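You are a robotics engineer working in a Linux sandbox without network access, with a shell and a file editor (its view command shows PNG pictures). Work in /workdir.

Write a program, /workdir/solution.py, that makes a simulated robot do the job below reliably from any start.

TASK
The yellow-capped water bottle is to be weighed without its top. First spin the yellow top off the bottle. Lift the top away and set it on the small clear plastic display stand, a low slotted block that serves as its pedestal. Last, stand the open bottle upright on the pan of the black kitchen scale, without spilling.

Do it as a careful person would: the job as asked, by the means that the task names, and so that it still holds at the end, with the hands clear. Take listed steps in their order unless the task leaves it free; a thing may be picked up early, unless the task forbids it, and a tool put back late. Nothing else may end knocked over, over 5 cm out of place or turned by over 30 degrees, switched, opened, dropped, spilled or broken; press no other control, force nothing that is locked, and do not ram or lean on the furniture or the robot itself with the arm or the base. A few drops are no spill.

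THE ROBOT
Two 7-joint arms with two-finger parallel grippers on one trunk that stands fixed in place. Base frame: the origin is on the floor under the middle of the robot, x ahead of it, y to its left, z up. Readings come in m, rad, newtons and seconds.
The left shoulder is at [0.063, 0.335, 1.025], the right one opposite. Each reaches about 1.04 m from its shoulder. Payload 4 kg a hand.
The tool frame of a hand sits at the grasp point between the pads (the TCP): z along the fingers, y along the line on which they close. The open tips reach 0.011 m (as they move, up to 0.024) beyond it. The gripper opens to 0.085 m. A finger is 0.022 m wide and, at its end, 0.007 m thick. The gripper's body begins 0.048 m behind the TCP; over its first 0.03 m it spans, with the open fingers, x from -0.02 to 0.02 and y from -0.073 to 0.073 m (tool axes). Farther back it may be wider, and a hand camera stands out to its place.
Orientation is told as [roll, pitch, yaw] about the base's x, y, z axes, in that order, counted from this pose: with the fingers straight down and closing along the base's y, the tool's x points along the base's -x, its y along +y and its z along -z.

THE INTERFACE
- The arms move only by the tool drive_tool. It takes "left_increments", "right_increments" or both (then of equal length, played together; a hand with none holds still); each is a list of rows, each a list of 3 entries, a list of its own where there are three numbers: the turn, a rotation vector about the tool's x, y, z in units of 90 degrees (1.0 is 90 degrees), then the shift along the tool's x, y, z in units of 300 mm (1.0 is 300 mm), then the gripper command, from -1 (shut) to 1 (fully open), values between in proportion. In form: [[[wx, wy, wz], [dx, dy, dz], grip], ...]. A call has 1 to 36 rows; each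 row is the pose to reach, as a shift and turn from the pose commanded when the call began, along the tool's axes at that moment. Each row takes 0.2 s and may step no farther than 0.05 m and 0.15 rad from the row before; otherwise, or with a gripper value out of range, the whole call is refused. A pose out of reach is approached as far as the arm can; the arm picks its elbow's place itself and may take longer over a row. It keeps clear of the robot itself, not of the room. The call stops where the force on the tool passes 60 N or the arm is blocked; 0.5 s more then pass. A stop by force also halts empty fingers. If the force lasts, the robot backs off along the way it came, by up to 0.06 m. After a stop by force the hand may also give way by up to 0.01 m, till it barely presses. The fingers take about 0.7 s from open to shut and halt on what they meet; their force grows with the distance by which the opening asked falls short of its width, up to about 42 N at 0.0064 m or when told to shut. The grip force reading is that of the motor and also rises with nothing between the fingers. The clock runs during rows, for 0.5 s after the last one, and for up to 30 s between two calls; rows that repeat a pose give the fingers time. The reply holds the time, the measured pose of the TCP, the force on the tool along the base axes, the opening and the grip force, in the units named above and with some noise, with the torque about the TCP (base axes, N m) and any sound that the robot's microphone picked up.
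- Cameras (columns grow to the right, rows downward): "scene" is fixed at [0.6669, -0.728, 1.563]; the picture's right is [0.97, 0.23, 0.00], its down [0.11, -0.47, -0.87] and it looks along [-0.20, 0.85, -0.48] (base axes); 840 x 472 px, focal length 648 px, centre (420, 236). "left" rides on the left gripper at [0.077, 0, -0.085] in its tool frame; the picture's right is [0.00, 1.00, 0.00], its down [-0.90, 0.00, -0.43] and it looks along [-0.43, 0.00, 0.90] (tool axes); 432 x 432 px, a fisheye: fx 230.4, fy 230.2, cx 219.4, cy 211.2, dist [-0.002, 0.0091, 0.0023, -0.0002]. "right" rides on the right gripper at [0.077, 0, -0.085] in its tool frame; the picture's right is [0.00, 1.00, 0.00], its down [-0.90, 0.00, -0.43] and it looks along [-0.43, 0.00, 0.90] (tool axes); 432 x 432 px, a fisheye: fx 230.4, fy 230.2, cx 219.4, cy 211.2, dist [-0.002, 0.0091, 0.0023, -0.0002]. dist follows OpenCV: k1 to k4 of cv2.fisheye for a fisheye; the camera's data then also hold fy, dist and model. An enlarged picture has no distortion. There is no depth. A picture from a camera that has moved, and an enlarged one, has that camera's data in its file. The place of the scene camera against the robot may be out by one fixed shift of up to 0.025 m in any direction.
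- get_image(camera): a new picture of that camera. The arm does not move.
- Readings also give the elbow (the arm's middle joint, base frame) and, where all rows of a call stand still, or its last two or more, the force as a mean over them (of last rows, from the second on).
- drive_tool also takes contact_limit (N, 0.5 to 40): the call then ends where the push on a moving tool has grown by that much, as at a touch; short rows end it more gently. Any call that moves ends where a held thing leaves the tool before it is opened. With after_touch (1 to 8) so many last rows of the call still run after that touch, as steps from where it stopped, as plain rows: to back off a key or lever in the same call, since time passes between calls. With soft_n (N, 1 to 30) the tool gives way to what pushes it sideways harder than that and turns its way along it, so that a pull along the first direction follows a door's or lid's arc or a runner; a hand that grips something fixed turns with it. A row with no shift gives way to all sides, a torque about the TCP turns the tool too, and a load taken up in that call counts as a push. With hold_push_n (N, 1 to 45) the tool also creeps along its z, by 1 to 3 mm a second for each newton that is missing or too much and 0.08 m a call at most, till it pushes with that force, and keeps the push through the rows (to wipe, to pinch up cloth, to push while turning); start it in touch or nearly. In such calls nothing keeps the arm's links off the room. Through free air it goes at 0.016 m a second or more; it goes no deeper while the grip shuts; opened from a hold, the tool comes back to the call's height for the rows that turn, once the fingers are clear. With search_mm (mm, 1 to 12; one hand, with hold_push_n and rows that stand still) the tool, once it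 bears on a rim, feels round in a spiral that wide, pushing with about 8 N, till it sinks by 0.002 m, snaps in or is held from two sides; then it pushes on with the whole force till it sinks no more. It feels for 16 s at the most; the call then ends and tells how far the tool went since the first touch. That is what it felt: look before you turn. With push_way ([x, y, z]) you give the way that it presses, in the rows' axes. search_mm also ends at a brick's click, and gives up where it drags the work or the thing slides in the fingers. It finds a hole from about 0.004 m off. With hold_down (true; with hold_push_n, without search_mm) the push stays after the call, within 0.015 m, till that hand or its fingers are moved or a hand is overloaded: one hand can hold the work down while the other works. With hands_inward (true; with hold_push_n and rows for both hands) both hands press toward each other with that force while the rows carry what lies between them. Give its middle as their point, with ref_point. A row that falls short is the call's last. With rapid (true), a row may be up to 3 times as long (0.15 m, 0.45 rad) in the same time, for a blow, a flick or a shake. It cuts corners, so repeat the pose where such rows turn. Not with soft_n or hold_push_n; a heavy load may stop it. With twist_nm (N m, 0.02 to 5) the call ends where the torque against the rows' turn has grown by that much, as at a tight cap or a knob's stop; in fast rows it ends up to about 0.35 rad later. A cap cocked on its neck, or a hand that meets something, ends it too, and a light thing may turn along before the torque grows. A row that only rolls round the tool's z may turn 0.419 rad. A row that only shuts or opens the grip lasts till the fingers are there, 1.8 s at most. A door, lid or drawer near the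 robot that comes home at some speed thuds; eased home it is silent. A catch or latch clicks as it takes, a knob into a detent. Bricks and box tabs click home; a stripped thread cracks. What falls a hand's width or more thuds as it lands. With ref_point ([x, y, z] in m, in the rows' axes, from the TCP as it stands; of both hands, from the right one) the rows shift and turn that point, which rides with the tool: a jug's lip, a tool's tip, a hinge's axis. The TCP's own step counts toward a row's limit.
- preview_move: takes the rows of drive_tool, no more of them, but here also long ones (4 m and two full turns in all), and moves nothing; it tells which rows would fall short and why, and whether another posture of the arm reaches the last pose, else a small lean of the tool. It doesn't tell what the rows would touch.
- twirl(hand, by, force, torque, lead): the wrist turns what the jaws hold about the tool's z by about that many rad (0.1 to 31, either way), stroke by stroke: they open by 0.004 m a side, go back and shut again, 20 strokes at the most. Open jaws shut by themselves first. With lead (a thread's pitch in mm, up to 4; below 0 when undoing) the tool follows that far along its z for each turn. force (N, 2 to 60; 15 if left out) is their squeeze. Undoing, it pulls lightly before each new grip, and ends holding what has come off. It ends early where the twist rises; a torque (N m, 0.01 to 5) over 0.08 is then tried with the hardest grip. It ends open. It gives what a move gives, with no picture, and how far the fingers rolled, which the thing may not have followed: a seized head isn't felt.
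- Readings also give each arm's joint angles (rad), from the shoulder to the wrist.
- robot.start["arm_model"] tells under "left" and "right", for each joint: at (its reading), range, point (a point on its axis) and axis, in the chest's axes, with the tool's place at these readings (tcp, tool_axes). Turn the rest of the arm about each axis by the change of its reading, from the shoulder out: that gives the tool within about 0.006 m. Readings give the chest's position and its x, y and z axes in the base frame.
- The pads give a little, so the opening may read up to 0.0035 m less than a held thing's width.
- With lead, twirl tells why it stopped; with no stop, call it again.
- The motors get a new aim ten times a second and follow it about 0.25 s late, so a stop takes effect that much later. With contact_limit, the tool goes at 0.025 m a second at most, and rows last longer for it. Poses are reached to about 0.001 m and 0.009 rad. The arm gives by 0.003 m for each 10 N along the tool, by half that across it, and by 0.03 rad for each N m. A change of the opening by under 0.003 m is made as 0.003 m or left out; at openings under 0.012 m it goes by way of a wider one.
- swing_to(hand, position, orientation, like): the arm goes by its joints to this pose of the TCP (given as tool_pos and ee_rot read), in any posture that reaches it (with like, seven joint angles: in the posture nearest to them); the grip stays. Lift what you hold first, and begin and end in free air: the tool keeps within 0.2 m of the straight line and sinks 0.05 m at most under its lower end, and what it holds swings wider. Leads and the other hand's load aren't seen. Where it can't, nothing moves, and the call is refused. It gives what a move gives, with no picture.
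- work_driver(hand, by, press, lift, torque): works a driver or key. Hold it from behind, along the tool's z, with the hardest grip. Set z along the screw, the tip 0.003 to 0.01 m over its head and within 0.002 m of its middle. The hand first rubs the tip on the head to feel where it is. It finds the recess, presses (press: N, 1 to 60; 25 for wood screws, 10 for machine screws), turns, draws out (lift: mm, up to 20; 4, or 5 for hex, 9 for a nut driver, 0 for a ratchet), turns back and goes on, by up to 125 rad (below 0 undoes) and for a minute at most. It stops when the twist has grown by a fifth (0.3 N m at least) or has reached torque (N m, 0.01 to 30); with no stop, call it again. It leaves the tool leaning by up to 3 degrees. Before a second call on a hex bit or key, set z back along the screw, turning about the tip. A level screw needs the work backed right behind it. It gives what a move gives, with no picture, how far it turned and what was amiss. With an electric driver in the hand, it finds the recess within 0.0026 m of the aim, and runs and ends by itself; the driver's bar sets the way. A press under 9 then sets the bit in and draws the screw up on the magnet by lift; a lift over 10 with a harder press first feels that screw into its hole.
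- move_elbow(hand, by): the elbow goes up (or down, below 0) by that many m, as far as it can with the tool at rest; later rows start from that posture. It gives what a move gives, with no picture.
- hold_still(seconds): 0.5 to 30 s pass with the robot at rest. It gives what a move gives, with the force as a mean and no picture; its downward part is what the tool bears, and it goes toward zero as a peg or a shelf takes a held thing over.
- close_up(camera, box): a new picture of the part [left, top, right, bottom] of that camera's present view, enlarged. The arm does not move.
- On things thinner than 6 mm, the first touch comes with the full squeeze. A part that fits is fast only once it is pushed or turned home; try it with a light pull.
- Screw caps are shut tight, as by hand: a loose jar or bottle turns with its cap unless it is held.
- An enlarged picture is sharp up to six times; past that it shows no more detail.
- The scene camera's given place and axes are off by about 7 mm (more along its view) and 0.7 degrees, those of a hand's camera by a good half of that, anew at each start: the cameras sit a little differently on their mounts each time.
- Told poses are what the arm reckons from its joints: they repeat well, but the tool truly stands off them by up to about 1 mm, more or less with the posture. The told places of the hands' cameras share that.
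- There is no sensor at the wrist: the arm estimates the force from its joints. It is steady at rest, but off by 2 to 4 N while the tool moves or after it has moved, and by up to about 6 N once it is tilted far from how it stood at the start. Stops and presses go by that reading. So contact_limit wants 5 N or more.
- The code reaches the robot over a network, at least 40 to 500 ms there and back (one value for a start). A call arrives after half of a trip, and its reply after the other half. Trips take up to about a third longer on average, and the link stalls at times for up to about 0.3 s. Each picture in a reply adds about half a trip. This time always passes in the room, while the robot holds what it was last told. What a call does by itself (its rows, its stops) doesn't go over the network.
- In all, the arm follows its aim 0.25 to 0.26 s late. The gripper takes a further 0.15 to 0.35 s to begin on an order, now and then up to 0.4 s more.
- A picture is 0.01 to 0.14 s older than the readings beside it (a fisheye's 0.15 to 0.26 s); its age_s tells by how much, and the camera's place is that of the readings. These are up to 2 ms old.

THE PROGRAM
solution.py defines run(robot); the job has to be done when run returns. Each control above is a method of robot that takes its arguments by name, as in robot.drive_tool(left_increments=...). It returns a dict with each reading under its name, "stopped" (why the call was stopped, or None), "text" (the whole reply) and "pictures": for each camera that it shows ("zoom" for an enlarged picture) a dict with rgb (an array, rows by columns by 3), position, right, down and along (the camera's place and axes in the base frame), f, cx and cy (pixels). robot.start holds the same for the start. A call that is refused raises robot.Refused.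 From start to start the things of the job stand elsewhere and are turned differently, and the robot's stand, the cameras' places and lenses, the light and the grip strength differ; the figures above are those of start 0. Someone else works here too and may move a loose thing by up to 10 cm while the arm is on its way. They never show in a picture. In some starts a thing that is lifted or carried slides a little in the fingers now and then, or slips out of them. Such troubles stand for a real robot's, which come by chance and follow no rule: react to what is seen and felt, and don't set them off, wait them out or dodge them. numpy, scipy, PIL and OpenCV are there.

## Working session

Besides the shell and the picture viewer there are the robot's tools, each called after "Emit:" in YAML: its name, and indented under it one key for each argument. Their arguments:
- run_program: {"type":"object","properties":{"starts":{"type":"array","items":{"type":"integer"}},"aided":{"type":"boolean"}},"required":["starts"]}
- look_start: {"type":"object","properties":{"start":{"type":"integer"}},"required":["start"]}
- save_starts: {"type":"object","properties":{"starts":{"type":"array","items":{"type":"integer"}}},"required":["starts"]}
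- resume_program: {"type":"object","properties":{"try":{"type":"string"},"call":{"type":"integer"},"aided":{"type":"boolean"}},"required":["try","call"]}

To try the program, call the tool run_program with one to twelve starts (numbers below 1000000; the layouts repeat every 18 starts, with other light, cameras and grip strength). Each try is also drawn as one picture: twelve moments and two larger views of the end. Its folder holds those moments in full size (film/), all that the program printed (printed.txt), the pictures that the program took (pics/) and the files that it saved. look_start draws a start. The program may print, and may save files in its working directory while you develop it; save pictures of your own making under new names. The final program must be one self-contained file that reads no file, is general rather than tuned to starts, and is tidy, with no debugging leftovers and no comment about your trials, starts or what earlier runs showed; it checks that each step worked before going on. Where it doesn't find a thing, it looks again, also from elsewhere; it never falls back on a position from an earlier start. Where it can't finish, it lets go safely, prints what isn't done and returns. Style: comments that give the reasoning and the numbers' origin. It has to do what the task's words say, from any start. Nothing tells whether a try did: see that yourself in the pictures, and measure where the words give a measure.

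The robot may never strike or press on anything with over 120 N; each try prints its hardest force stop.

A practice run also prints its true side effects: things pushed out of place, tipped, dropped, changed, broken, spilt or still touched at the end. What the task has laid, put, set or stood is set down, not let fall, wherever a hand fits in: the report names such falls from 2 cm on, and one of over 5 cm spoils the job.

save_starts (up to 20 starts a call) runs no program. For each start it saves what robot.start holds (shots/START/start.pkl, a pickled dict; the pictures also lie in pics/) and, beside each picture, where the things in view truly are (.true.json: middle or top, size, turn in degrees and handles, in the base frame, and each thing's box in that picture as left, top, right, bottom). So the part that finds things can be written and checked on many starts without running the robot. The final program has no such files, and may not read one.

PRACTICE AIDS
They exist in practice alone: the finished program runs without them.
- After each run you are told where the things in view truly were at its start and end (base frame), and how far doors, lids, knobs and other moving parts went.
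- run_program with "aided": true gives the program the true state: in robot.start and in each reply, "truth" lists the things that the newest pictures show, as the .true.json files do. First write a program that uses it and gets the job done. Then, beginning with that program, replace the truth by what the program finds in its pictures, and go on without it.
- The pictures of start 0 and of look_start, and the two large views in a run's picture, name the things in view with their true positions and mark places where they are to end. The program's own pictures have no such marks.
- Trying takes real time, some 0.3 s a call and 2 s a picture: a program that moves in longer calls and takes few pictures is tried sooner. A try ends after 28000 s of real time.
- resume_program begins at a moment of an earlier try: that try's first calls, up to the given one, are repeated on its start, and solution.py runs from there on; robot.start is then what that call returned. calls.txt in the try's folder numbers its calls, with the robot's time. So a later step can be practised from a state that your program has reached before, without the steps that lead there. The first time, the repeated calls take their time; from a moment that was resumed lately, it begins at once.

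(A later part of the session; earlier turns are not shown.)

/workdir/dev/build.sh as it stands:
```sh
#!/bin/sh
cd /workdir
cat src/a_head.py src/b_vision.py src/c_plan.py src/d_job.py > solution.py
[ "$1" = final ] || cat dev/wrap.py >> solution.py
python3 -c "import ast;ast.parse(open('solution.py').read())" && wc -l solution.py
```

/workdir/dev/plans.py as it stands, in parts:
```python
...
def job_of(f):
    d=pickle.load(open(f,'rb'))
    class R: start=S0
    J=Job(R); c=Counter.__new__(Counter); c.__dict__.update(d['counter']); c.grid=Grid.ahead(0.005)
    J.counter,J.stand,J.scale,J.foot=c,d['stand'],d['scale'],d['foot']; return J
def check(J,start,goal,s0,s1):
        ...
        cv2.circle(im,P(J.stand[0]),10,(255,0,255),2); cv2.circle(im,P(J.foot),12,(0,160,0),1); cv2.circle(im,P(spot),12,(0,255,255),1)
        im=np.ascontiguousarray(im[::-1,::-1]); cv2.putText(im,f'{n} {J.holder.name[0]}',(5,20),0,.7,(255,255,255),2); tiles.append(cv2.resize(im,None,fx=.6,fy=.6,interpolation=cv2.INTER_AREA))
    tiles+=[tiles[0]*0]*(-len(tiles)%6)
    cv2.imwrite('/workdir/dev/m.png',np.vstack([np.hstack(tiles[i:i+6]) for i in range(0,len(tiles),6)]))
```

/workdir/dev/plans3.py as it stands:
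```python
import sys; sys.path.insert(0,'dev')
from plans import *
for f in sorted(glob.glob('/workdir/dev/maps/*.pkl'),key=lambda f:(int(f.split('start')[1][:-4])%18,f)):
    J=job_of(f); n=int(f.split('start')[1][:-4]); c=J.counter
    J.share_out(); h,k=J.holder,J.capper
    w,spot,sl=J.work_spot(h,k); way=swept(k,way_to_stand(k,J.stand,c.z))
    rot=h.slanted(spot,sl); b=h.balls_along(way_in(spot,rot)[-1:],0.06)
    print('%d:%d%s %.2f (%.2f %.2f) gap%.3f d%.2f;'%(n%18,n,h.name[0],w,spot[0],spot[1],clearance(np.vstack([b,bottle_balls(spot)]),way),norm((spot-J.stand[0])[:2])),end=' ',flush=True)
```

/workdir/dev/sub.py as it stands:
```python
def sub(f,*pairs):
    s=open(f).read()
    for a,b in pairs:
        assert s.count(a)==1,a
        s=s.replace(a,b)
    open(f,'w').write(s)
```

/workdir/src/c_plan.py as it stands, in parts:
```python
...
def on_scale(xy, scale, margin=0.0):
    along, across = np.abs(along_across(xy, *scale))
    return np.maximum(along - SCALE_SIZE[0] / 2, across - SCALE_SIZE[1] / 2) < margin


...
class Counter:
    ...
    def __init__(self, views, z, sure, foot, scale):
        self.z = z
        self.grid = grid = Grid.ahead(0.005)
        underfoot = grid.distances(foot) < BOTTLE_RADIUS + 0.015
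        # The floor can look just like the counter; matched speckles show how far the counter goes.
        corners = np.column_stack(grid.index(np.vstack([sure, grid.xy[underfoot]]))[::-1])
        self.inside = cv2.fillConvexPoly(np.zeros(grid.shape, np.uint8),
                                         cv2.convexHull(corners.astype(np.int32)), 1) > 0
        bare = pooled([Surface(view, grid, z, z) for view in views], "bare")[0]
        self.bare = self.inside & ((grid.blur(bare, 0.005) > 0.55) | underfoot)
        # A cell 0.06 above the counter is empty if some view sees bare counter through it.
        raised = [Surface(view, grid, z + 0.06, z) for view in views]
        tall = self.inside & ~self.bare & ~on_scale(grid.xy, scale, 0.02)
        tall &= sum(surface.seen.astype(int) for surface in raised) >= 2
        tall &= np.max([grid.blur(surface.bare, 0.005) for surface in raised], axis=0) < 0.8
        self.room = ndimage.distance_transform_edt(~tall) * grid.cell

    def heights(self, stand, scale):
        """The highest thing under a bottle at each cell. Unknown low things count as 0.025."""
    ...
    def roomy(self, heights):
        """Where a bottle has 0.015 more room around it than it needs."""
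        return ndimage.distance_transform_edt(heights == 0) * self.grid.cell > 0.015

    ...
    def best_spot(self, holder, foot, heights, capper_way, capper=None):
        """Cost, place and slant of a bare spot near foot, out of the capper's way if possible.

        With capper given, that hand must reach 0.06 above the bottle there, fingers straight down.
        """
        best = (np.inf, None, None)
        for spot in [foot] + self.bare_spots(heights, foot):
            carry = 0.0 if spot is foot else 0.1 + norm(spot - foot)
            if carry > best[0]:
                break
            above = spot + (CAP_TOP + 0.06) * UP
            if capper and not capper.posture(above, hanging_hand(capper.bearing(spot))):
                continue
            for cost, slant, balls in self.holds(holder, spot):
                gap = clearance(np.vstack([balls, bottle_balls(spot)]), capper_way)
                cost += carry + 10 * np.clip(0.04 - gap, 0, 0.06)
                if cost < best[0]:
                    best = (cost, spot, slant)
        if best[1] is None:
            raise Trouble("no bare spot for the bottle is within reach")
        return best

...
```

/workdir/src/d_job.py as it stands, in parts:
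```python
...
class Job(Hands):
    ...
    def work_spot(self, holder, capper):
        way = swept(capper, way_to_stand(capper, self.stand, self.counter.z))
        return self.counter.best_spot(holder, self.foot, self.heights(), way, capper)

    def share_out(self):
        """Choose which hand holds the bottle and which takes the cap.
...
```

```bash
cd /workdir && mkdir -p dev/maps_sel && cat > dev/t25.py <<'EOF'
import sys; sys.path.insert(0,'dev')
from plans import *
tiles=[]
for n in sys.argv[1:]:
    f=glob.glob(f'/workdir/dev/maps/*start{n}.pkl')[0]; J=job_of(f); c=J.counter; h=J.heights()
    im=np.dstack([c.inside*60+c.bare*80+(h==0)*40+c.roomy(h)*40]*3).astype(np.uint8); im[on_scale(c.grid.xy,J.scale)]=(90,40,40); im[c.room==0]=(0,0,255)
    im=cv2.resize(im,None,fx=2,fy=2,interpolation=0)
    P=lambda p:tuple(int(v) for v in ((p[:2]-c.grid.low)/0.0025)[::-1])
    J.share_out(); spot=J.work_spot(J.holder,J.capper)[1]
    cv2.circle(im,P(J.stand[0]),10,(255,0,255),2); cv2.circle(im,P(J.foot),12,(0,160,0),1); cv2.circle(im,P(spot),12,(0,255,255),2)
    im=np.ascontiguousarray(im[::-1,::-1]); cv2.putText(im,f'{n} {J.holder.name[0]}',(5,20),0,.7,(255,255,255),2); tiles.append(im)
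tiles+=[tiles[0]*0]*(-len(tiles)%3)
cv2.imwrite('/workdir/dev/m.png',np.vstack([np.hstack(tiles[i:i+3]) for i in range(0,len(tiles),3)]))
EOF
OMP_NUM_THREADS=1 python3 dev/t25.py 310 331 332 320 217 104 100 211 313
```

```text
(no output)
```

View /workdir/dev/m.png

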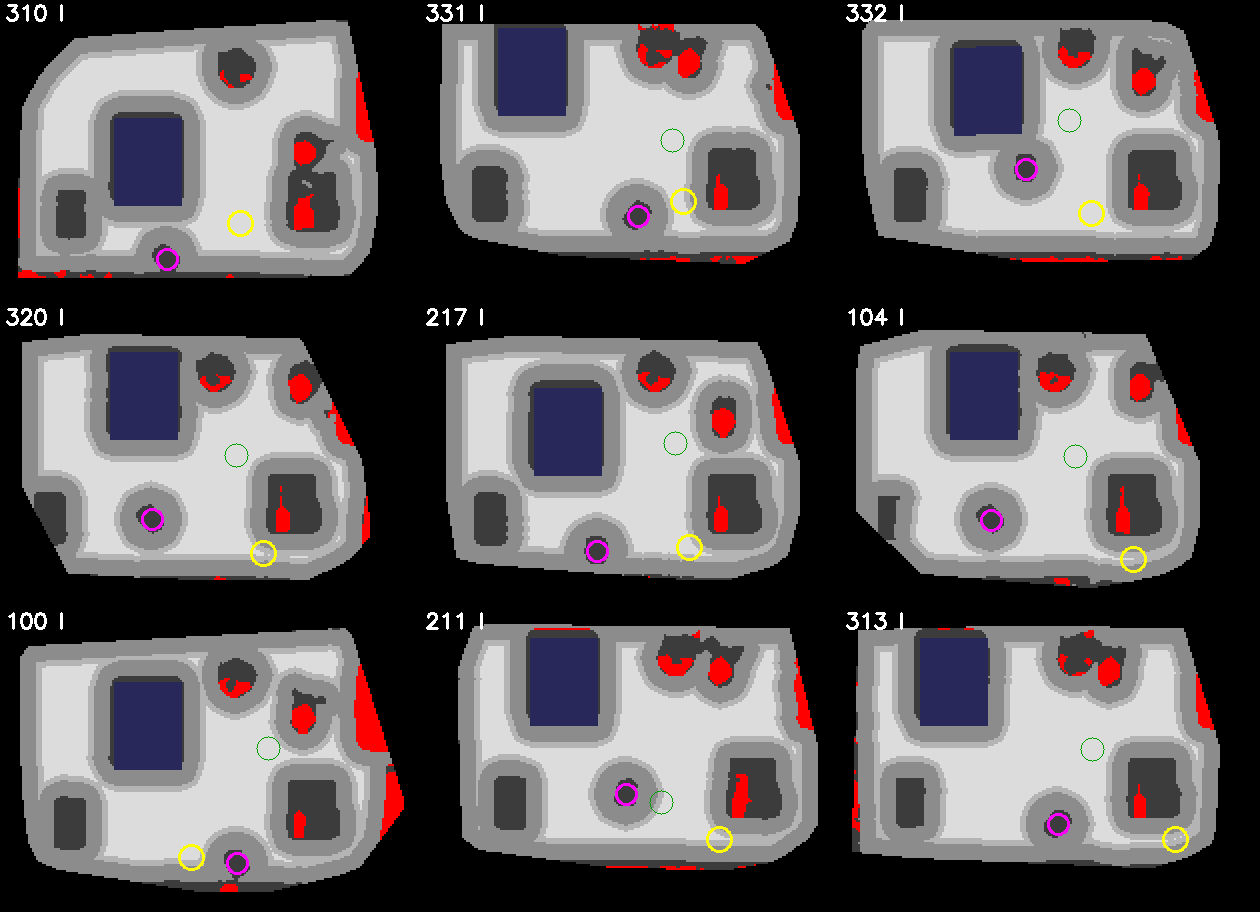

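```bash
cd /workdir && cat > /tmp/e.py <<'EOF'
import sys; sys.path.insert(0,'dev')
from sub import sub
sub('src/c_plan.py',
('''        tall = self.inside & ~self.bare & ~on_scale(grid.xy, scale, 0.02)
''','''        tall = self.inside & ~self.bare & ~on_scale(grid.xy, scale, 0.02)
        tall &= np.cumsum(self.bare, axis=0) > 0    # nearer than all bare cells lies the floor
'''),
('''cost += carry + 10 * np.clip(0.04 - gap, 0, 0.06)''','''cost += carry + 10 * np.clip(0.04 - gap, 0, 0.1)'''))
sub('dev/plans.py',
('''    J.counter,J.stand''','''    c.room=ndimage.distance_transform_edt(~((c.room==0)&(np.cumsum(c.bare,axis=0)>0)))*.005
    J.counter,J.stand'''))
EOF
python3 /tmp/e.py; OMP_NUM_THREADS=1 timeout 560 python3 dev/plans3.py;  OMP_NUM_THREADS=1 python3 dev/t25.py 310 331 332 320 217 104 100 211 313
```

```text
0:216l 0.07 (0.42 -0.11) gap0.035 d0.31; 0:306l 0.07 (0.42 -0.12) gap0.035 d0.31; 0:324l 0.05 (0.42 -0.11) gap0.037 d0.31; 1:217l 0.38 (0.45 -0.17) gap0.044 d0.23; 1:307l 0.38 (0.45 -0.17) gap0.042 d0.23; 1:325l 0.38 (0.45 -0.17) gap0.043 d0.23; 2:200l 0.19 (0.42 -0.28) gap0.030 d0.27; 2:308l 0.19 (0.42 -0.28) gap0.030 d0.27; 2:326l 0.23 (0.43 -0.28) gap0.030 d0.27; 3:201l 0.18 (0.45 -0.17) gap0.044 d0.31; 3:309l 0.18 (0.45 -0.17) gap0.044 d0.31; 3:327l 0.18 (0.45 -0.17) gap0.043 d0.31; 4:202l 0.24 (0.45 -0.17) gap0.036 d0.26; 4:310l 0.24 (0.45 -0.17) gap0.037 d0.26; 4:328l 0.22 (0.45 -0.17) gap0.038 d0.26; 5:203l 0.30 (0.57 -0.20) gap0.061 d0.25; 5:311l 0.30 (0.57 -0.20) gap0.060 d0.25; 5:329l 0.30 (0.57 -0.20) gap0.061 d0.25; 6:204r 0.37 (0.48 0.02) gap0.219 d0.32; 6:312r 0.37 (0.48 0.02) gap0.218 d0.32; 6:330r 0.37 (0.48 0.02) gap0.221 d0.32; 7:205l 0.46 (0.47 -0.23) gap0.031 d0.20; 7:313l 0.60 (0.48 -0.34) gap0.067 d0.30; 7:331l 0.45 (0.50 -0.38) gap0.074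 d0.34; 8:206l 0.33 (0.56 -0.16) gap0.053 d0.21; 8:314l 0.33 (0.56 -0.16) gap0.054 d0.21; 8:332l 0.33 (0.56 -0.16) gap0.054 d0.21; 9:207l 0.37 (0.45 -0.17) gap0.055 d0.21; 9:315l 0.37 (0.45 -0.17) gap0.054 d0.20; 9:333l 0.37 (0.45 -0.17) gap0.053 d0.20; 10:100r 0.54 (0.47 0.19) gap0.044 d0.28; 10:208r 0.54 (0.47 0.17) gap0.039 d0.27; 10:316r 0.54 (0.47 0.17) gap0.039 d0.27; 10:334r 0.53 (0.47 0.17) gap0.040 d0.27; 11:101l 0.19 (0.45 -0.17) gap0.047 d0.24; 11:209l 0.19 (0.45 -0.17) gap0.046 d0.24; 11:317l 0.19 (0.45 -0.17) gap0.045 d0.24; 11:335l 0.19 (0.45 -0.17) gap0.046 d0.24; 12:102l 0.01 (0.50 -0.13) gap0.063 d0.17; 12:210l 0.01 (0.50 -0.13) gap0.063 d0.17; 12:300l 0.01 (0.50 -0.13) gap0.063 d0.17; 12:318l 0.01 (0.50 -0.13) gap0.063 d0.17; 12:336l 0.01 (0.50 -0.13) gap0.063 d0.17; 13:103l 0.22 (0.48 -0.16) gap0.056 d0.18; 13:211l 0.22 (0.48 -0.17) gap0.054 d0.20; 13:301l 0.22 (0.48 -0.16) gap0.055 d0.18; 13:319l 0.22 (0.48 -0.17) gap0.053 d0.20; 13:337l 0.22 (0.48 -0.16) gap0.056 d0.18; 14:104l 0.36 (0.44 -0.14) gap0.045 d0.28; 14:212l 0.36 (0.44 -0.14) gap0.044 d0.28; 14:302l 0.36 (0.44 -0.14) gap0.046 d0.28; 14:320l 0.36 (0.44 -0.14) gap0.046 d0.28; 14:338l 0.36 (0.44 -0.14) gap0.046 d0.28; 15:105l 0.42 (0.53 -0.20) gap0.055 d0.20; 15:213l 0.42 (0.54 -0.22) gap0.052 d0.20; 15:303l 0.42 (0.53 -0.20) gap0.055 d0.20; 15:321l 0.41 (0.53 -0.20) gap0.054 d0.20; 16:214l 0.01 (0.50 -0.14) gap0.055 d0.18; 16:304l 0.01 (0.50 -0.15) gap0.056 d0.18; 16:322l 0.01 (0.50 -0.14) gap0.056 d0.18; 17:215r 0.23 (0.48 0.02) gap0.107 d0.24; 17:305r 0.26 (0.50 0.05) gap0.073 d0.20; 17:323r 0.23 (0.48 0.02) gap0.107 d0.24; 
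```

View /workdir/dev/m.png

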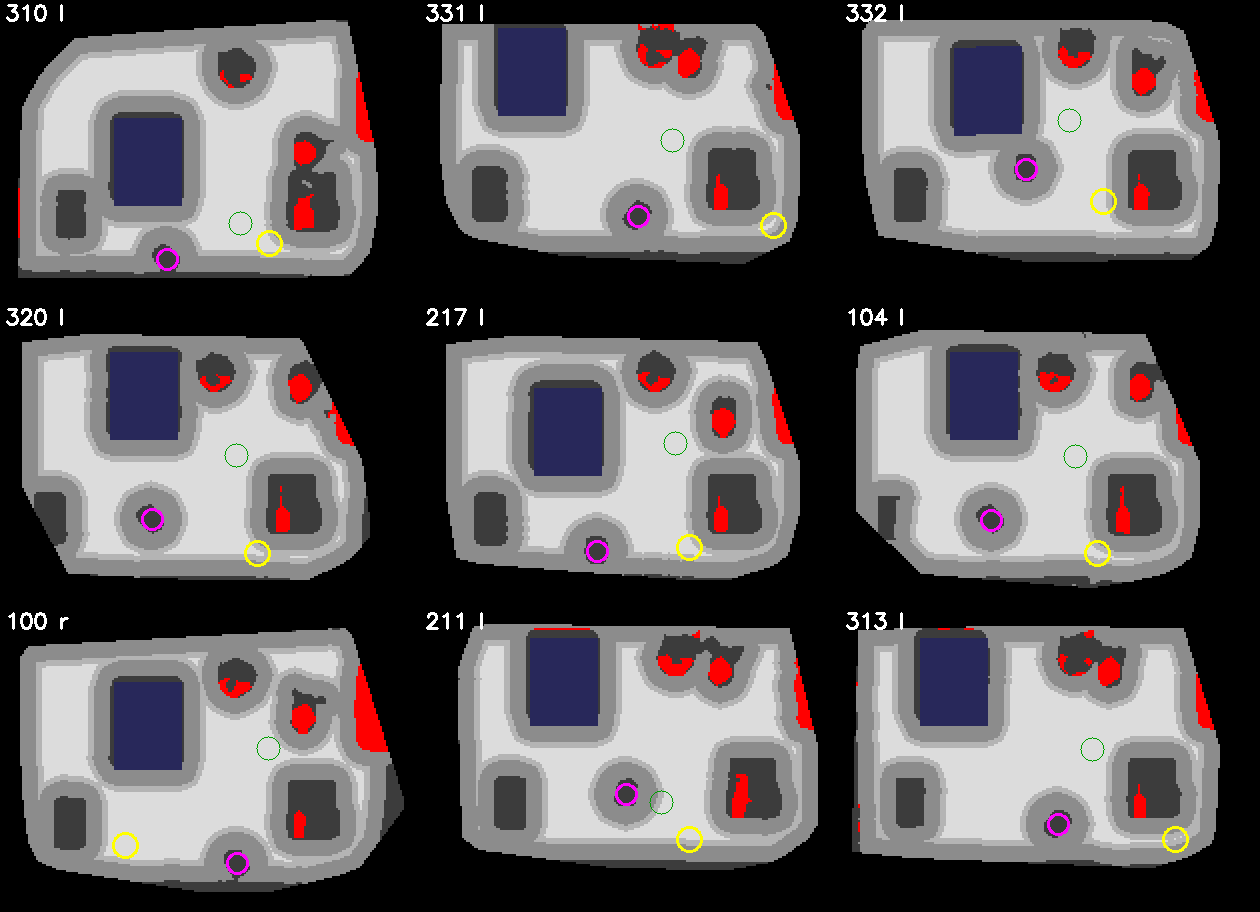

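```bash
cd /workdir && OMP_NUM_THREADS=1 timeout 550 python3 dev/plans.py '03[12]_*' | awk '{print $1,$2,$3,$4,$6,$(NF-5),$(NF-4),$(NF-3),$(NF-2),$(NF-1),$NF}' | tr '\n' ';'
```

```text
0 324 l - L0.76 L0.76 far0.81 bad0 trunk0.18 ov0.000 stand0.136;1 325 l L0.27 bad0 L0.51 far0.77 bad0 trunk0.05 ov0.000 stand0.174;2 326 l - L0.67 L0.67 far0.80 bad0 trunk0.06 ov0.001 stand0.114;3 327 l L0.06 bad0 L0.49 far0.75 bad0 trunk0.05 ov0.000 stand0.239;4 328 l L0.09 bad0 L0.42 far0.69 bad0 trunk0.05 ov0.000 stand0.211;5 329 l L0.21 bad0 L0.51 far0.84 bad0 trunk0.13 ov0.000 stand0.092;6 330 r L0.25 bad0 L0.51 far0.95 bad0 trunk0.17 ov0.070 stand0.228;7 331 l L0.45 bad0 L0.85 far0.86 bad0 trunk0.06 ov0.005 stand0.093;8 332 l L0.23 bad0 L0.48 far0.85 bad0 trunk0.12 ov0.000 stand0.115;9 333 l L0.28 bad0 L0.47 far0.73 bad0 trunk0.05 ov0.000 stand0.099;10 334 r L0.44 bad0 L0.53 far0.85 bad0 trunk0.05 ov0.000 stand0.217;11 335 l L0.08 bad0 L0.65 far0.86 bad0 trunk0.05 ov0.000 stand0.166;12 318 l - L0.50 L0.50 far0.81 bad0 trunk0.08 ov0.000 stand0.093;12 336 l - L0.50 L0.50 far0.81 bad0 trunk0.08 ov0.000 stand0.093;13 319 l L0.12 bad0 L0.61 far0.88 bad0 trunk0.09 ov0.000 stand0.093;13 337 l L0.11 bad0 L0.60 far0.88 bad0 trunk0.06 ov0.000 stand0.094;14 338 l L0.26 bad0 L0.55 far0.81 bad0 trunk0.15 ov0.000 stand0.141;14 320 l L0.26 bad0 L0.56 far0.81 bad0 trunk0.15 ov0.000 stand0.141;15 321 l L0.33 bad0 L0.50 far0.85 bad0 trunk0.10 ov0.000 stand0.093;16 322 l - L0.51 L0.51 far0.81 bad0 trunk0.07 ov0.000 stand0.089;17 323 r L0.11 bad0 L0.42 far0.83 bad0 trunk0.17 ov0.027 stand0.216;
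```

View /workdir/dev/m.png

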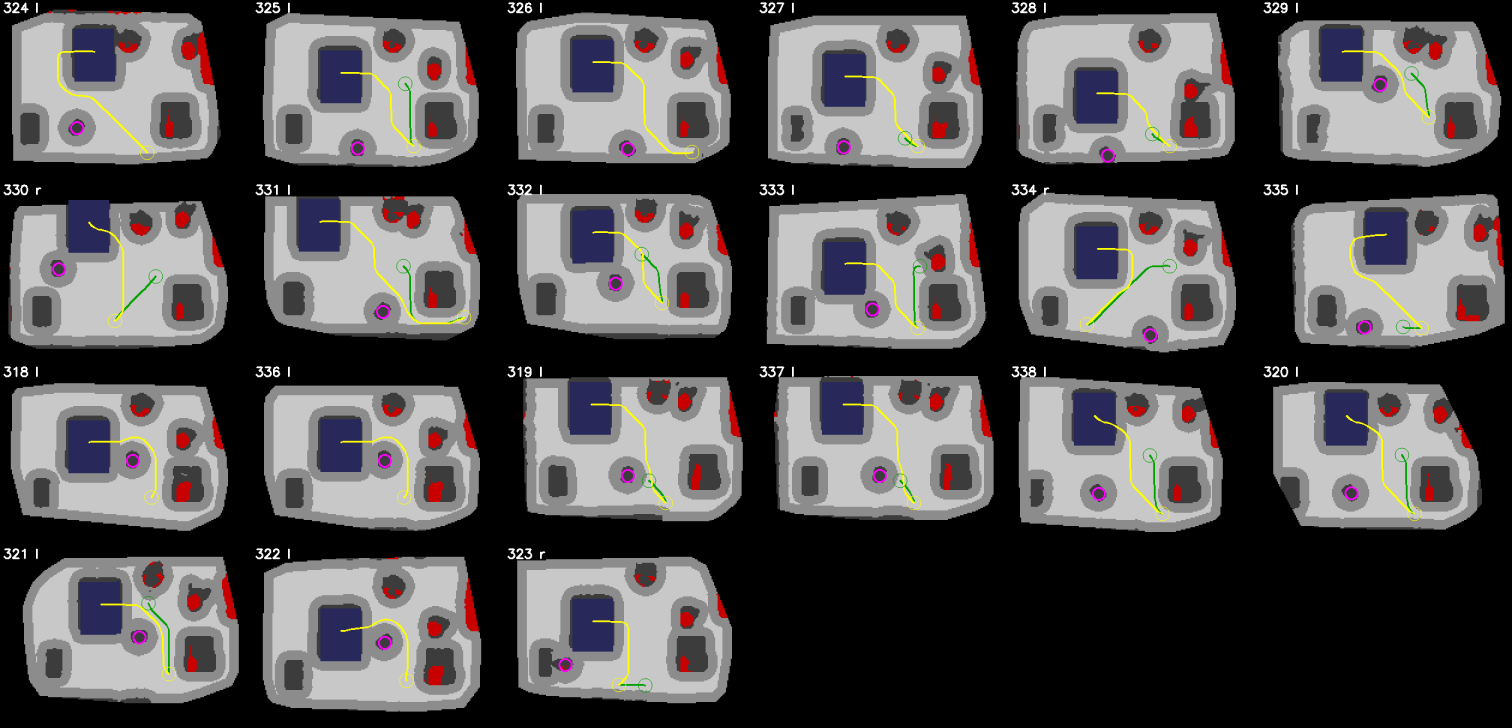

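```bash
cd /workdir && sh dev/build.sh final; awk 'length>100{print FILENAME": "FNR}' solution.py; diff solution.py dev/final_031.py
```

```text
1509 solution.py
725d724
<         tall &= np.cumsum(self.bare, axis=0) > 0    # nearer than all bare cells lies the floor
813c812
<                 cost += carry + 10 * np.clip(0.04 - gap, 0, 0.1)
---
>                 cost += carry + 10 * np.clip(0.04 - gap, 0, 0.06)
```

Emit:
run_program:
  starts: [339,340,341,342,343,344,345,346,347,348,349,350]

```text
start 339: the program ran to its end; ended at 191 s after 95 calls; force stops 0; side effects: none; picture: runs/033_start339/film.png
truly, at the start (base frame, m): water bottle middle [0.825, -0.119, 1.016], turned 33.0 degrees; lid middle [0.825, -0.119, 1.12], turned 33.0 degrees; slotted display stand middle [0.68, -0.082, 0.917], turned -85.0 degrees; kitchen scale pan top [0.822, 0.08, 0.928], turned -90.0 degrees; index card middle [0.57, 0.27, 0.911], turned 180.0 degrees
truly, at the end (base frame, m): water bottle middle [0.818, 0.082, 1.034], turned 45.0 degrees; lid middle [0.68, -0.082, 0.93], turned -5.0 degrees; slotted display stand middle [0.68, -0.082, 0.917], turned -85.0 degrees; kitchen scale pan top [0.822, 0.08, 0.928], turned -90.0 degrees; kitchen scale tare button middle [0.718, 0.025, 0.929], slid to -0.0 (shut 0.0, open 0.002); kitchen scale middle [0.804, 0.08, 0.919], turned -90.0 degrees; index card middle [0.57, 0.27, 0.911], turned 180.0 degrees; top left service counter drawer middle [0.675, 0.071, 0.778], slid to 0.0 (shut 0.0, open 0.475); pen pot middle [0.928, -0.14, 0.959], turned -90.0 degrees; ink pad middle [0.608, -0.33, 0.918], turned -90.0 degrees; microfibre cloth middle [0.579, -0.652, 0.913], its own corners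 [[0.45, -0.511, 0.913], [0.437, -0.771, 0.913], [0.7, -0.787, 0.913], [0.713, -0.527, 0.913]], 100% lying open
truly, parts that move: kitchen scale tare button slides from 0 (shut) to 2 (open) mm: -0 at the start, -0 to -0 on the way, -0 at the end; socket switch turns from -7 (shut) to 7 (open) degrees: -7 at the start, -7 to -7 on the way, -7 at the end; second socket switch turns from -7 (shut) to 7 (open) degrees: 7 at the start, 7 to 7 on the way, 7 at the end; top left service counter drawer slides from 0 (shut) to 475 (open) mm: 0 at the start, 0 to 0 on the way, 0 at the end

start 340: the program ran to its end; ended at 211 s after 120 calls; force stops 0; side effects: none; picture: runs/033_start340/film.png
truly, at the start (base frame, m): water bottle middle [0.499, -0.144, 1.016], turned 47.0 degrees; lid middle [0.499, -0.144, 1.12], turned 47.0 degrees; slotted display stand middle [0.656, -0.053, 0.917], turned 124.0 degrees; kitchen scale pan top [0.709, 0.13, 0.928], turned -90.0 degrees; kitchen scale tare button middle [0.605, 0.075, 0.929], slid to -0.0 (shut 0.0, open 0.002); index card middle [0.52, 0.32, 0.911], turned -180.0 degrees; ink pad middle [0.558, -0.28, 0.918], turned -90.0 degrees
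truly, at the end (base frame, m): water bottle middle [0.751, -0.039, 1.016], turned 74.0 degrees; lid middle [0.657, -0.053, 0.93], turned 63.0 degrees; slotted display stand middle [0.656, -0.053, 0.917], turned 124.0 degrees; kitchen scale pan top [0.709, 0.13, 0.928], turned -90.0 degrees; kitchen scale tare button middle [0.605, 0.075, 0.929], slid to -0.0 (shut 0.0, open 0.002); kitchen scale middle [0.691, 0.13, 0.919], turned -90.0 degrees; pen pot middle [0.878, -0.09, 0.959], turned -90.0 degrees; rubber stamp middle [0.713, -0.26, 0.949], turned -180.0 degrees; ink pad middle [0.558, -0.28, 0.918], turned -90.0 degrees; socket switch middle [0.984, -0.215, 1.147], turned to -7.0 degrees (shut -7.0, open 7.0); microfibre cloth middle [0.529, -0.602, 0.913], its own corners [[0.401, -0.461, 0.913], [0.388, -0.72, 0.913], [0.65, -0.737, 0.913], [0.663, -0.477, 0.913]], 100% lying open; index card middle [0.52, 0.32, 0.911], turned -180.0 degrees; second socket switch middle [0.984, -0.245, 1.147], turned to 7.0 degrees (shut -7.0, open 7.0)
truly, parts that move: kitchen scale tare button slides from 0 (shut) to 2 (open) mm: -0 at the start, -0 to -0 on the way, -0 at the end; socket switch turns from -7 (shut) to 7 (open) degrees: -7 at the start, -7 to -7 on the way, -7 at the end; second socket switch turns from -7 (shut) to 7 (open) degrees: 7 at the start, 7 to 7 on the way, 7 at the end
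Stopped because the scale is nowhere to be seen. Not done: stand the bottle on the scale.

start 341: the program ran to its end; ended at 183 s after 95 calls; force stops 0; side effects: none; picture: runs/033_start341/film.png
truly, at the start (base frame, m): water bottle middle [0.478, -0.089, 1.016], turned -91.0 degrees; lid middle [0.478, -0.089, 1.12], turned -91.0 degrees; slotted display stand middle [0.562, 0.244, 0.917], turned -81.0 degrees; kitchen scale pan top [0.747, 0.13, 0.928], turned -90.0 degrees; index card middle [0.57, 0.32, 0.911], turned 180.0 degrees; ink pad middle [0.608, -0.28, 0.918], turned -90.0 degrees
truly, at the end (base frame, m): water bottle middle [0.743, 0.13, 1.034], turned -123.0 degrees; lid middle [0.562, 0.242, 0.93], turned 124.0 degrees; slotted display stand middle [0.562, 0.244, 0.917], turned -81.0 degrees; kitchen scale pan top [0.747, 0.13, 0.928], turned -90.0 degrees; kitchen scale tare button middle [0.643, 0.075, 0.929], slid to -0.0 (shut 0.0, open 0.002); kitchen scale middle [0.729, 0.13, 0.919], turned -90.0 degrees; pen pot middle [0.928, -0.09, 0.959], turned -90.0 degrees; index card middle [0.57, 0.32, 0.911], turned 180.0 degrees; top left service counter drawer middle [0.675, 0.121, 0.778], slid to 0.0 (shut 0.0, open 0.475); rubber stamp middle [0.751, -0.26, 0.949], turned 180.0 degrees; ink pad middle [0.608, -0.28, 0.918], turned -90.0 degrees
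truly, parts that move: kitchen scale tare button slides from 0 (shut) to 2 (open) mm: -0 at the start, -0 to -0 on the way, -0 at the end; top left service counter drawer slides from 0 (shut) to 475 (open) mm: 0 at the start, 0 to 0 on the way, 0 at the end; second left service counter drawer slides from 0 (shut) to 475 (open) mm: 0 at the start, 0 to 0 on the way, 0 at the end; socket switch turns from -7 (shut) to 7 (open) degrees: -7 at the start, -7 to -7 on the way, -7 at the end; second socket switch turns from -7 (shut) to 7 (open) degrees: 7 at the start, 7 to 7 on the way, 7 at the end

start 342: the program ran to its end; ended at 186 s after 91 calls; force stops 0; side effects: none; picture: runs/033_start342/film.png
truly, at the start (base frame, m): water bottle middle [0.423, -0.115, 1.016], turned 149.0 degrees; lid middle [0.423, -0.115, 1.12], turned 149.0 degrees; slotted display stand middle [0.525, 0.177, 0.917], turned 140.0 degrees; kitchen scale pan top [0.846, 0.105, 0.928], turned -90.0 degrees; ink pad middle [0.558, -0.23, 0.918], turned -90.0 degrees; index card middle [0.52, 0.37, 0.911], turned 180.0 degrees
truly, at the end (base frame, m): water bottle middle [0.839, 0.107, 1.034], turned -156.0 degrees; lid middle [0.526, 0.178, 0.93], turned -27.0 degrees; slotted display stand middle [0.525, 0.177, 0.917], turned 140.0 degrees; kitchen scale pan top [0.846, 0.105, 0.928], turned -90.0 degrees; kitchen scale tare button middle [0.742, 0.05, 0.929], slid to -0.0 (shut 0.0, open 0.002); kitchen scale middle [0.828, 0.105, 0.919], turned -90.0 degrees; pen pot middle [0.878, -0.04, 0.959], turned -90.0 degrees; microfibre cloth middle [0.529, -0.552, 0.913], its own corners [[0.4, -0.411, 0.913], [0.387, -0.671, 0.913], [0.65, -0.687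, 0.913], [0.663, -0.427, 0.913]], 100% lying open; socket switch middle [0.983, -0.166, 1.147], turned to -7.0 degrees (shut -7.0, open 7.0); index card middle [0.52, 0.37, 0.911], turned 180.0 degrees; second socket switch middle [0.983, -0.195, 1.147], turned to 7.0 degrees (shut -7.0, open 7.0); ink pad middle [0.558, -0.23, 0.918], turned -90.0 degrees
truly, parts that move: kitchen scale tare button slides from 0 (shut) to 2 (open) mm: -0 at the start, -0 to -0 on the way, -0 at the end; socket switch turns from -7 (shut) to 7 (open) degrees: -7 at the start, -7 to -7 on the way, -7 at the end; second socket switch turns from -7 (shut) to 7 (open) degrees: 7 at the start, 7 to 7 on the way, 7 at the end

start 343: the program ran to its end; ended at 191 s after 97 calls; force stops 0; side effects: none; picture: runs/033_start343/film.png
truly, at the start (base frame, m): water bottle middle [0.711, -0.136, 1.016], turned 6.0 degrees; lid middle [0.711, -0.136, 1.12], turned 6.0 degrees; slotted display stand middle [0.441, 0.057, 0.917], turned 178.0 degrees; kitchen scale pan top [0.759, 0.13, 0.928], turned -90.0 degrees; ink pad middle [0.558, -0.28, 0.918], turned -90.0 degrees; kitchen scale tare button middle [0.655, 0.075, 0.929], slid to -0.0 (shut 0.0, open 0.002); index card middle [0.52, 0.32, 0.911], turned 180.0 degrees
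truly, at the end (base frame, m): water bottle middle [0.756, 0.132, 1.034], turned 21.0 degrees; lid middle [0.442, 0.055, 0.93], turned -131.0 degrees; slotted display stand middle [0.441, 0.057, 0.917], turned 178.0 degrees; kitchen scale pan top [0.759, 0.13, 0.928], turned -90.0 degrees; kitchen scale middle [0.741, 0.13, 0.919], turned -90.0 degrees; index card middle [0.52, 0.32, 0.911], turned 180.0 degrees; microfibre cloth middle [0.529, -0.602, 0.913], its own corners [[0.4, -0.461, 0.913], [0.387, -0.721, 0.913], [0.65, -0.737, 0.913], [0.663, -0.477, 0.913]], 100% lying open; pen pot middle [0.878, -0.09, 0.959], turned -90.0 degrees; ink pad middle [0.558, -0.28, 0.918], turned -90.0 degrees
truly, parts that move: kitchen scale tare button slides from 0 (shut) to 2 (open) mm: -0 at the start, -0 to -0 on the way, -0 at the end; socket switch turns from -7 (shut) to 7 (open) degrees: -7 at the start, -7 to -7 on the way, -7 at the end; second socket switch turns from -7 (shut) to 7 (open) degrees: 7 at the start, 7 to 7 on the way, 7 at the end

start 344: the program ran to its end; ended at 197 s after 89 calls; force stops 0; side effects: none; picture: runs/033_start344/film.png
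truly, at the start (base frame, m): water bottle middle [0.425, -0.283, 1.016], turned -144.0 degrees; lid middle [0.425, -0.283, 1.12], turned -144.0 degrees; slotted display stand middle [0.436, -0.017, 0.917], turned -133.0 degrees; kitchen scale pan top [0.803, 0.13, 0.928], turned -90.0 degrees; ink pad middle [0.558, -0.28, 0.918], turned -90.0 degrees; index card middle [0.52, 0.32, 0.911], turned 180.0 degrees; kitchen scale tare button middle [0.699, 0.075, 0.929], slid to -0.0 (shut 0.0, open 0.002)
truly, at the end (base frame, m): water bottle middle [0.798, 0.132, 1.034], turned -108.0 degrees; lid middle [0.437, -0.018, 0.93], turned 151.0 degrees; slotted display stand middle [0.436, -0.017, 0.917], turned -133.0 degrees; kitchen scale pan top [0.803, 0.13, 0.928], turned -90.0 degrees; kitchen scale tare button middle [0.699, 0.075, 0.929], slid to -0.0 (shut 0.0, open 0.002); kitchen scale middle [0.785, 0.13, 0.919], turned -90.0 degrees; index card middle [0.52, 0.32, 0.911], turned 180.0 degrees; pen pot middle [0.878, -0.09, 0.959], turned -90.0 degrees; microfibre cloth middle [0.529, -0.602, 0.913], its own corners [[0.4, -0.461, 0.913], [0.387, -0.721, 0.913], [0.65, -0.737, 0.913], [0.663, -0.477, 0.913]], 100% lying open; ink pad middle [0.558, -0.28, 0.918], turned -90.0 degrees
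truly, parts that move: kitchen scale tare button slides from 0 (shut) to 2 (open) mm: -0 at the start, -0 to -0 on the way, -0 at the end; socket switch turns from -7 (shut) to 7 (open) degrees: -7 at the start, -7 to -7 on the way, -7 at the end; second socket switch turns from -7 (shut) to 7 (open) degrees: 7 at the start, 7 to 7 on the way, 7 at the end

start 345: the program ran to its end; ended at 240 s after 113 calls; force stops 0; side effects: none; picture: runs/033_start345/film.png
truly, at the start (base frame, m): water bottle middle [0.484, -0.121, 1.016], turned 64.0 degrees; lid middle [0.484, -0.121, 1.12], turned 64.0 degrees; slotted display stand middle [0.446, 0.133, 0.917], turned 172.0 degrees; kitchen scale pan top [0.743, 0.13, 0.928], turned -90.0 degrees; ink pad middle [0.558, -0.28, 0.918], turned -90.0 degrees; index card middle [0.52, 0.32, 0.911], turned 180.0 degrees; kitchen scale tare button middle [0.639, 0.075, 0.929], slid to -0.0 (shut 0.0, open 0.002)
truly, at the end (base frame, m): water bottle middle [0.739, 0.131, 1.034], turned 108.0 degrees; lid middle [0.446, 0.132, 0.93], turned -69.0 degrees; slotted display stand middle [0.447, 0.133, 0.917], turned 172.0 degrees; kitchen scale pan top [0.743, 0.13, 0.928], turned -90.0 degrees; kitchen scale tare button middle [0.639, 0.075, 0.929], slid to -0.0 (shut 0.0, open 0.002); kitchen scale middle [0.725, 0.13, 0.919], turned -90.0 degrees; index card middle [0.52, 0.32, 0.911], turned 180.0 degrees; microfibre cloth middle [0.529, -0.602, 0.913], its own corners [[0.4, -0.461, 0.913], [0.387, -0.721, 0.913], [0.65, -0.737, 0.913], [0.663, -0.477, 0.913]], 100% lying open; ink pad middle [0.558, -0.28, 0.918], turned -90.0 degrees; pen pot middle [0.878, -0.09, 0.959],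 turned -90.0 degrees
truly, parts that move: kitchen scale tare button slides from 0 (shut) to 2 (open) mm: -0 at the start, -0 to -0 on the way, -0 at the end; socket switch turns from -7 (shut) to 7 (open) degrees: -7 at the start, -7 to -7 on the way, -7 at the end; second socket switch turns from -7 (shut) to 7 (open) degrees: 7 at the start, 7 to 7 on the way, 7 at the end

start 346: the program ran to its end; ended at 195 s after 89 calls; force stops 0; side effects: none; picture: runs/033_start346/film.png
truly, at the start (base frame, m): water bottle middle [0.501, -0.101, 1.016], turned 59.0 degrees; lid middle [0.501, -0.101, 1.12], turned 59.0 degrees; slotted display stand middle [0.411, 0.083, 0.917], turned 47.0 degrees; kitchen scale pan top [0.672, 0.13, 0.928], turned -90.0 degrees; kitchen scale tare button middle [0.568, 0.075, 0.929], slid to -0.0 (shut 0.0, open 0.002); ink pad middle [0.558, -0.28, 0.918], turned -90.0 degrees; index card middle [0.52, 0.32, 0.911], turned 180.0 degrees; kitchen scale middle [0.654, 0.13, 0.919], turned -90.0 degrees
truly, at the end (base frame, m): water bottle middle [0.67, 0.13, 1.034], turned 94.0 degrees; lid middle [0.411, 0.083, 0.93], turned -7.0 degrees; slotted display stand middle [0.411, 0.083, 0.917], turned 47.0 degrees; kitchen scale pan top [0.672, 0.13, 0.928], turned -90.0 degrees; kitchen scale tare button middle [0.568, 0.075, 0.929], slid to -0.0 (shut 0.0, open 0.002); kitchen scale middle [0.654, 0.13, 0.919], turned -90.0 degrees; index card middle [0.52, 0.32, 0.911], turned 180.0 degrees; microfibre cloth middle [0.529, -0.602, 0.913], its own corners [[0.4, -0.461, 0.913], [0.387, -0.721, 0.913], [0.65, -0.737, 0.913], [0.663, -0.477, 0.913]], 100% lying open; ink pad middle [0.558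, -0.28, 0.918], turned -90.0 degrees
truly, parts that move: kitchen scale tare button slides from 0 (shut) to 2 (open) mm: -0 at the start, -0 to -0 on the way, -0 at the end; socket switch turns from -7 (shut) to 7 (open) degrees: -7 at the start, -7 to -7 on the way, -7 at the end; second socket switch turns from -7 (shut) to 7 (open) degrees: 7 at the start, 7 to 7 on the way, 7 at the end

start 347: the program ran to its end; ended at 227 s after 105 calls; force stops 0; side effects: none; picture: runs/033_start347/film.png
truly, at the start (base frame, m): water bottle middle [0.754, -0.129, 1.016], turned -106.0 degrees; lid middle [0.754, -0.129, 1.12], turned -106.0 degrees; slotted display stand middle [0.705, 0.0, 0.917], turned -19.0 degrees; kitchen scale pan top [0.846, 0.159, 0.928], turned -90.0 degrees; index card middle [0.52, 0.27, 0.911], turned 180.0 degrees; ink pad middle [0.558, -0.33, 0.918], turned -90.0 degrees
truly, at the end (base frame, m): water bottle middle [0.838, 0.16, 1.034], turned -89.0 degrees; lid middle [0.705, -0.002, 0.93], turned 104.0 degrees; slotted display stand middle [0.705, 0.0, 0.917], turned -19.0 degrees; kitchen scale pan top [0.846, 0.159, 0.928], turned -90.0 degrees; kitchen scale tare button middle [0.742, 0.104, 0.929], slid to -0.0 (shut 0.0, open 0.002); kitchen scale middle [0.828, 0.159, 0.919], turned -90.0 degrees; index card middle [0.52, 0.27, 0.911], turned 180.0 degrees; ink pad middle [0.558, -0.33, 0.918], turned -90.0 degrees; microfibre cloth middle [0.529, -0.652, 0.913], its own corners [[0.4, -0.511, 0.913], [0.387, -0.771, 0.913], [0.65, -0.787, 0.913], [0.663, -0.527, 0.913]], 100% lying open; pen pot middle [0.878, -0.14, 0.959], turned -90.0 degrees
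truly, parts that move: kitchen scale tare button slides from 0 (shut) to 2 (open) mm: -0 at the start, -0 to -0 on the way, -0 at the end; socket switch turns from -7 (shut) to 7 (open) degrees: -7 at the start, -7 to -7 on the way, -7 at the end; second socket switch turns from -7 (shut) to 7 (open) degrees: 7 at the start, 7 to 7 on the way, 7 at the end

start 348: the program ran to its end; ended at 217 s after 102 calls; force stops 0; side effects: none; picture: runs/033_start348/film.png
truly, at the start (base frame, m): water bottle middle [0.668, -0.148, 1.016], turned 16.0 degrees; lid middle [0.668, -0.148, 1.12], turned 16.0 degrees; slotted display stand middle [0.695, 0.254, 0.917], turned -171.0 degrees; kitchen scale pan top [0.898, 0.13, 0.928], turned -90.0 degrees; ink pad middle [0.558, -0.28, 0.918], turned -90.0 degrees; index card middle [0.52, 0.32, 0.911], turned 180.0 degrees
truly, at the end (base frame, m): water bottle middle [0.89, 0.128, 1.034], turned 62.0 degrees; lid middle [0.695, 0.253, 0.93], turned 34.0 degrees; slotted display stand middle [0.695, 0.254, 0.917], turned -171.0 degrees; kitchen scale pan top [0.898, 0.13, 0.928], turned -90.0 degrees; kitchen scale tare button middle [0.794, 0.075, 0.929], slid to -0.0 (shut 0.0, open 0.002); kitchen scale middle [0.88, 0.13, 0.919], turned -90.0 degrees; pen pot middle [0.878, -0.09, 0.959], turned -90.0 degrees; socket switch middle [0.983, -0.216, 1.147], turned to -7.0 degrees (shut -7.0, open 7.0); second socket switch middle [0.983, -0.245, 1.147], turned to 7.0 degrees (shut -7.0, open 7.0); index card middle [0.52, 0.32, 0.911], turned 180.0 degrees; rubber stamp middle [0.902, -0.26, 0.949], turned 180.0 degrees
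truly, parts that move: kitchen scale tare button slides from 0 (shut) to 2 (open) mm: -0 at the start, -0 to -0 on the way, -0 at the end; socket switch turns from -7 (shut) to 7 (open) degrees: -7 at the start, -7 to -7 on the way, -7 at the end; second socket switch turns from -7 (shut) to 7 (open) degrees: 7 at the start, 7 to 7 on the way, 7 at the end

start 349: the program ran to its end; ended at 222 s after 105 calls; force stops 0; side effects: none; picture: runs/033_start349/film.png
truly, at the start (base frame, m): water bottle middle [0.707, -0.131, 1.016], turned 53.0 degrees; lid middle [0.707, -0.131, 1.12], turned 53.0 degrees; slotted display stand middle [0.518, -0.045, 0.917], turned 140.0 degrees; kitchen scale pan top [0.896, 0.216, 0.928], turned -90.0 degrees; index card middle [0.57, 0.32, 0.911], turned 180.0 degrees; ink pad middle [0.608, -0.28, 0.918], turned -90.0 degrees
truly, at the end (base frame, m): water bottle middle [0.888, 0.216, 1.034], turned 81.0 degrees; lid middle [0.518, -0.047, 0.93], turned -116.0 degrees; slotted display stand middle [0.518, -0.045, 0.917], turned 140.0 degrees; kitchen scale pan top [0.896, 0.216, 0.928], turned -90.0 degrees; kitchen scale tare button middle [0.792, 0.161, 0.929], slid to -0.0 (shut 0.0, open 0.002); kitchen scale middle [0.878, 0.216, 0.919], turned -90.0 degrees; index card middle [0.57, 0.32, 0.911], turned 180.0 degrees; microfibre cloth middle [0.579, -0.602, 0.913], its own corners [[0.45, -0.461, 0.913], [0.437, -0.721, 0.913], [0.7, -0.737, 0.913], [0.713, -0.477, 0.913]], 100% lying open; pen pot middle [0.928, -0.09, 0.959], turned -90.0 degrees; ink pad middle [0.608, -0.28, 0.918], turned -90.0 degrees
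truly, parts that move: kitchen scale tare button slides from 0 (shut) to 2 (open) mm: -0 at the start, -0 to -0 on the way, -0 at the end; socket switch turns from -7 (shut) to 7 (open) degrees: -7 at the start, -7 to -7 on the way, -7 at the end; second socket switch turns from -7 (shut) to 7 (open) degrees: 7 at the start, 7 to 7 on the way, 7 at the end

start 350: the program ran to its end; ended at 202 s after 95 calls; force stops 0; side effects: none; picture: runs/033_start350/film.png
truly, at the start (base frame, m): water bottle middle [0.76, -0.072, 1.016], turned 47.0 degrees; lid middle [0.76, -0.072, 1.12], turned 47.0 degrees; slotted display stand middle [0.637, 0.034, 0.917], turned -2.0 degrees; kitchen scale pan top [0.852, 0.13, 0.928], turned -90.0 degrees; ink pad middle [0.608, -0.28, 0.918], turned -90.0 degrees; index card middle [0.57, 0.32, 0.911], turned 180.0 degrees
truly, at the end (base frame, m): water bottle middle [0.845, 0.131, 1.034], turned 62.0 degrees; lid middle [0.637, 0.033, 0.93], turned -86.0 degrees; slotted display stand middle [0.637, 0.034, 0.917], turned -2.0 degrees; kitchen scale pan top [0.852, 0.13, 0.928], turned -90.0 degrees; kitchen scale tare button middle [0.748, 0.075, 0.929], slid to -0.0 (shut 0.0, open 0.002); kitchen scale middle [0.834, 0.13, 0.919], turned -90.0 degrees; index card middle [0.57, 0.32, 0.911], turned 180.0 degrees; pen pot middle [0.928, -0.09, 0.959], turned -90.0 degrees; microfibre cloth middle [0.579, -0.602, 0.913], its own corners [[0.45, -0.461, 0.913], [0.437, -0.721, 0.913], [0.7, -0.737, 0.913], [0.713, -0.477, 0.913]], 100% lying open; ink pad middle [0.608, -0.28, 0.918], turned -90.0 degrees
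truly, parts that move: kitchen scale tare button slides from 0 (shut) to 2 (open) mm: -0 at the start, -0 to -0 on the way, -0 at the end; socket switch turns from -7 (shut) to 7 (open) degrees: -7 at the start, -7 to -7 on the way, -7 at the end; second socket switch turns from -7 (shut) to 7 (open) degrees: 7 at the start, 7 to 7 on the way, 7 at the end
```

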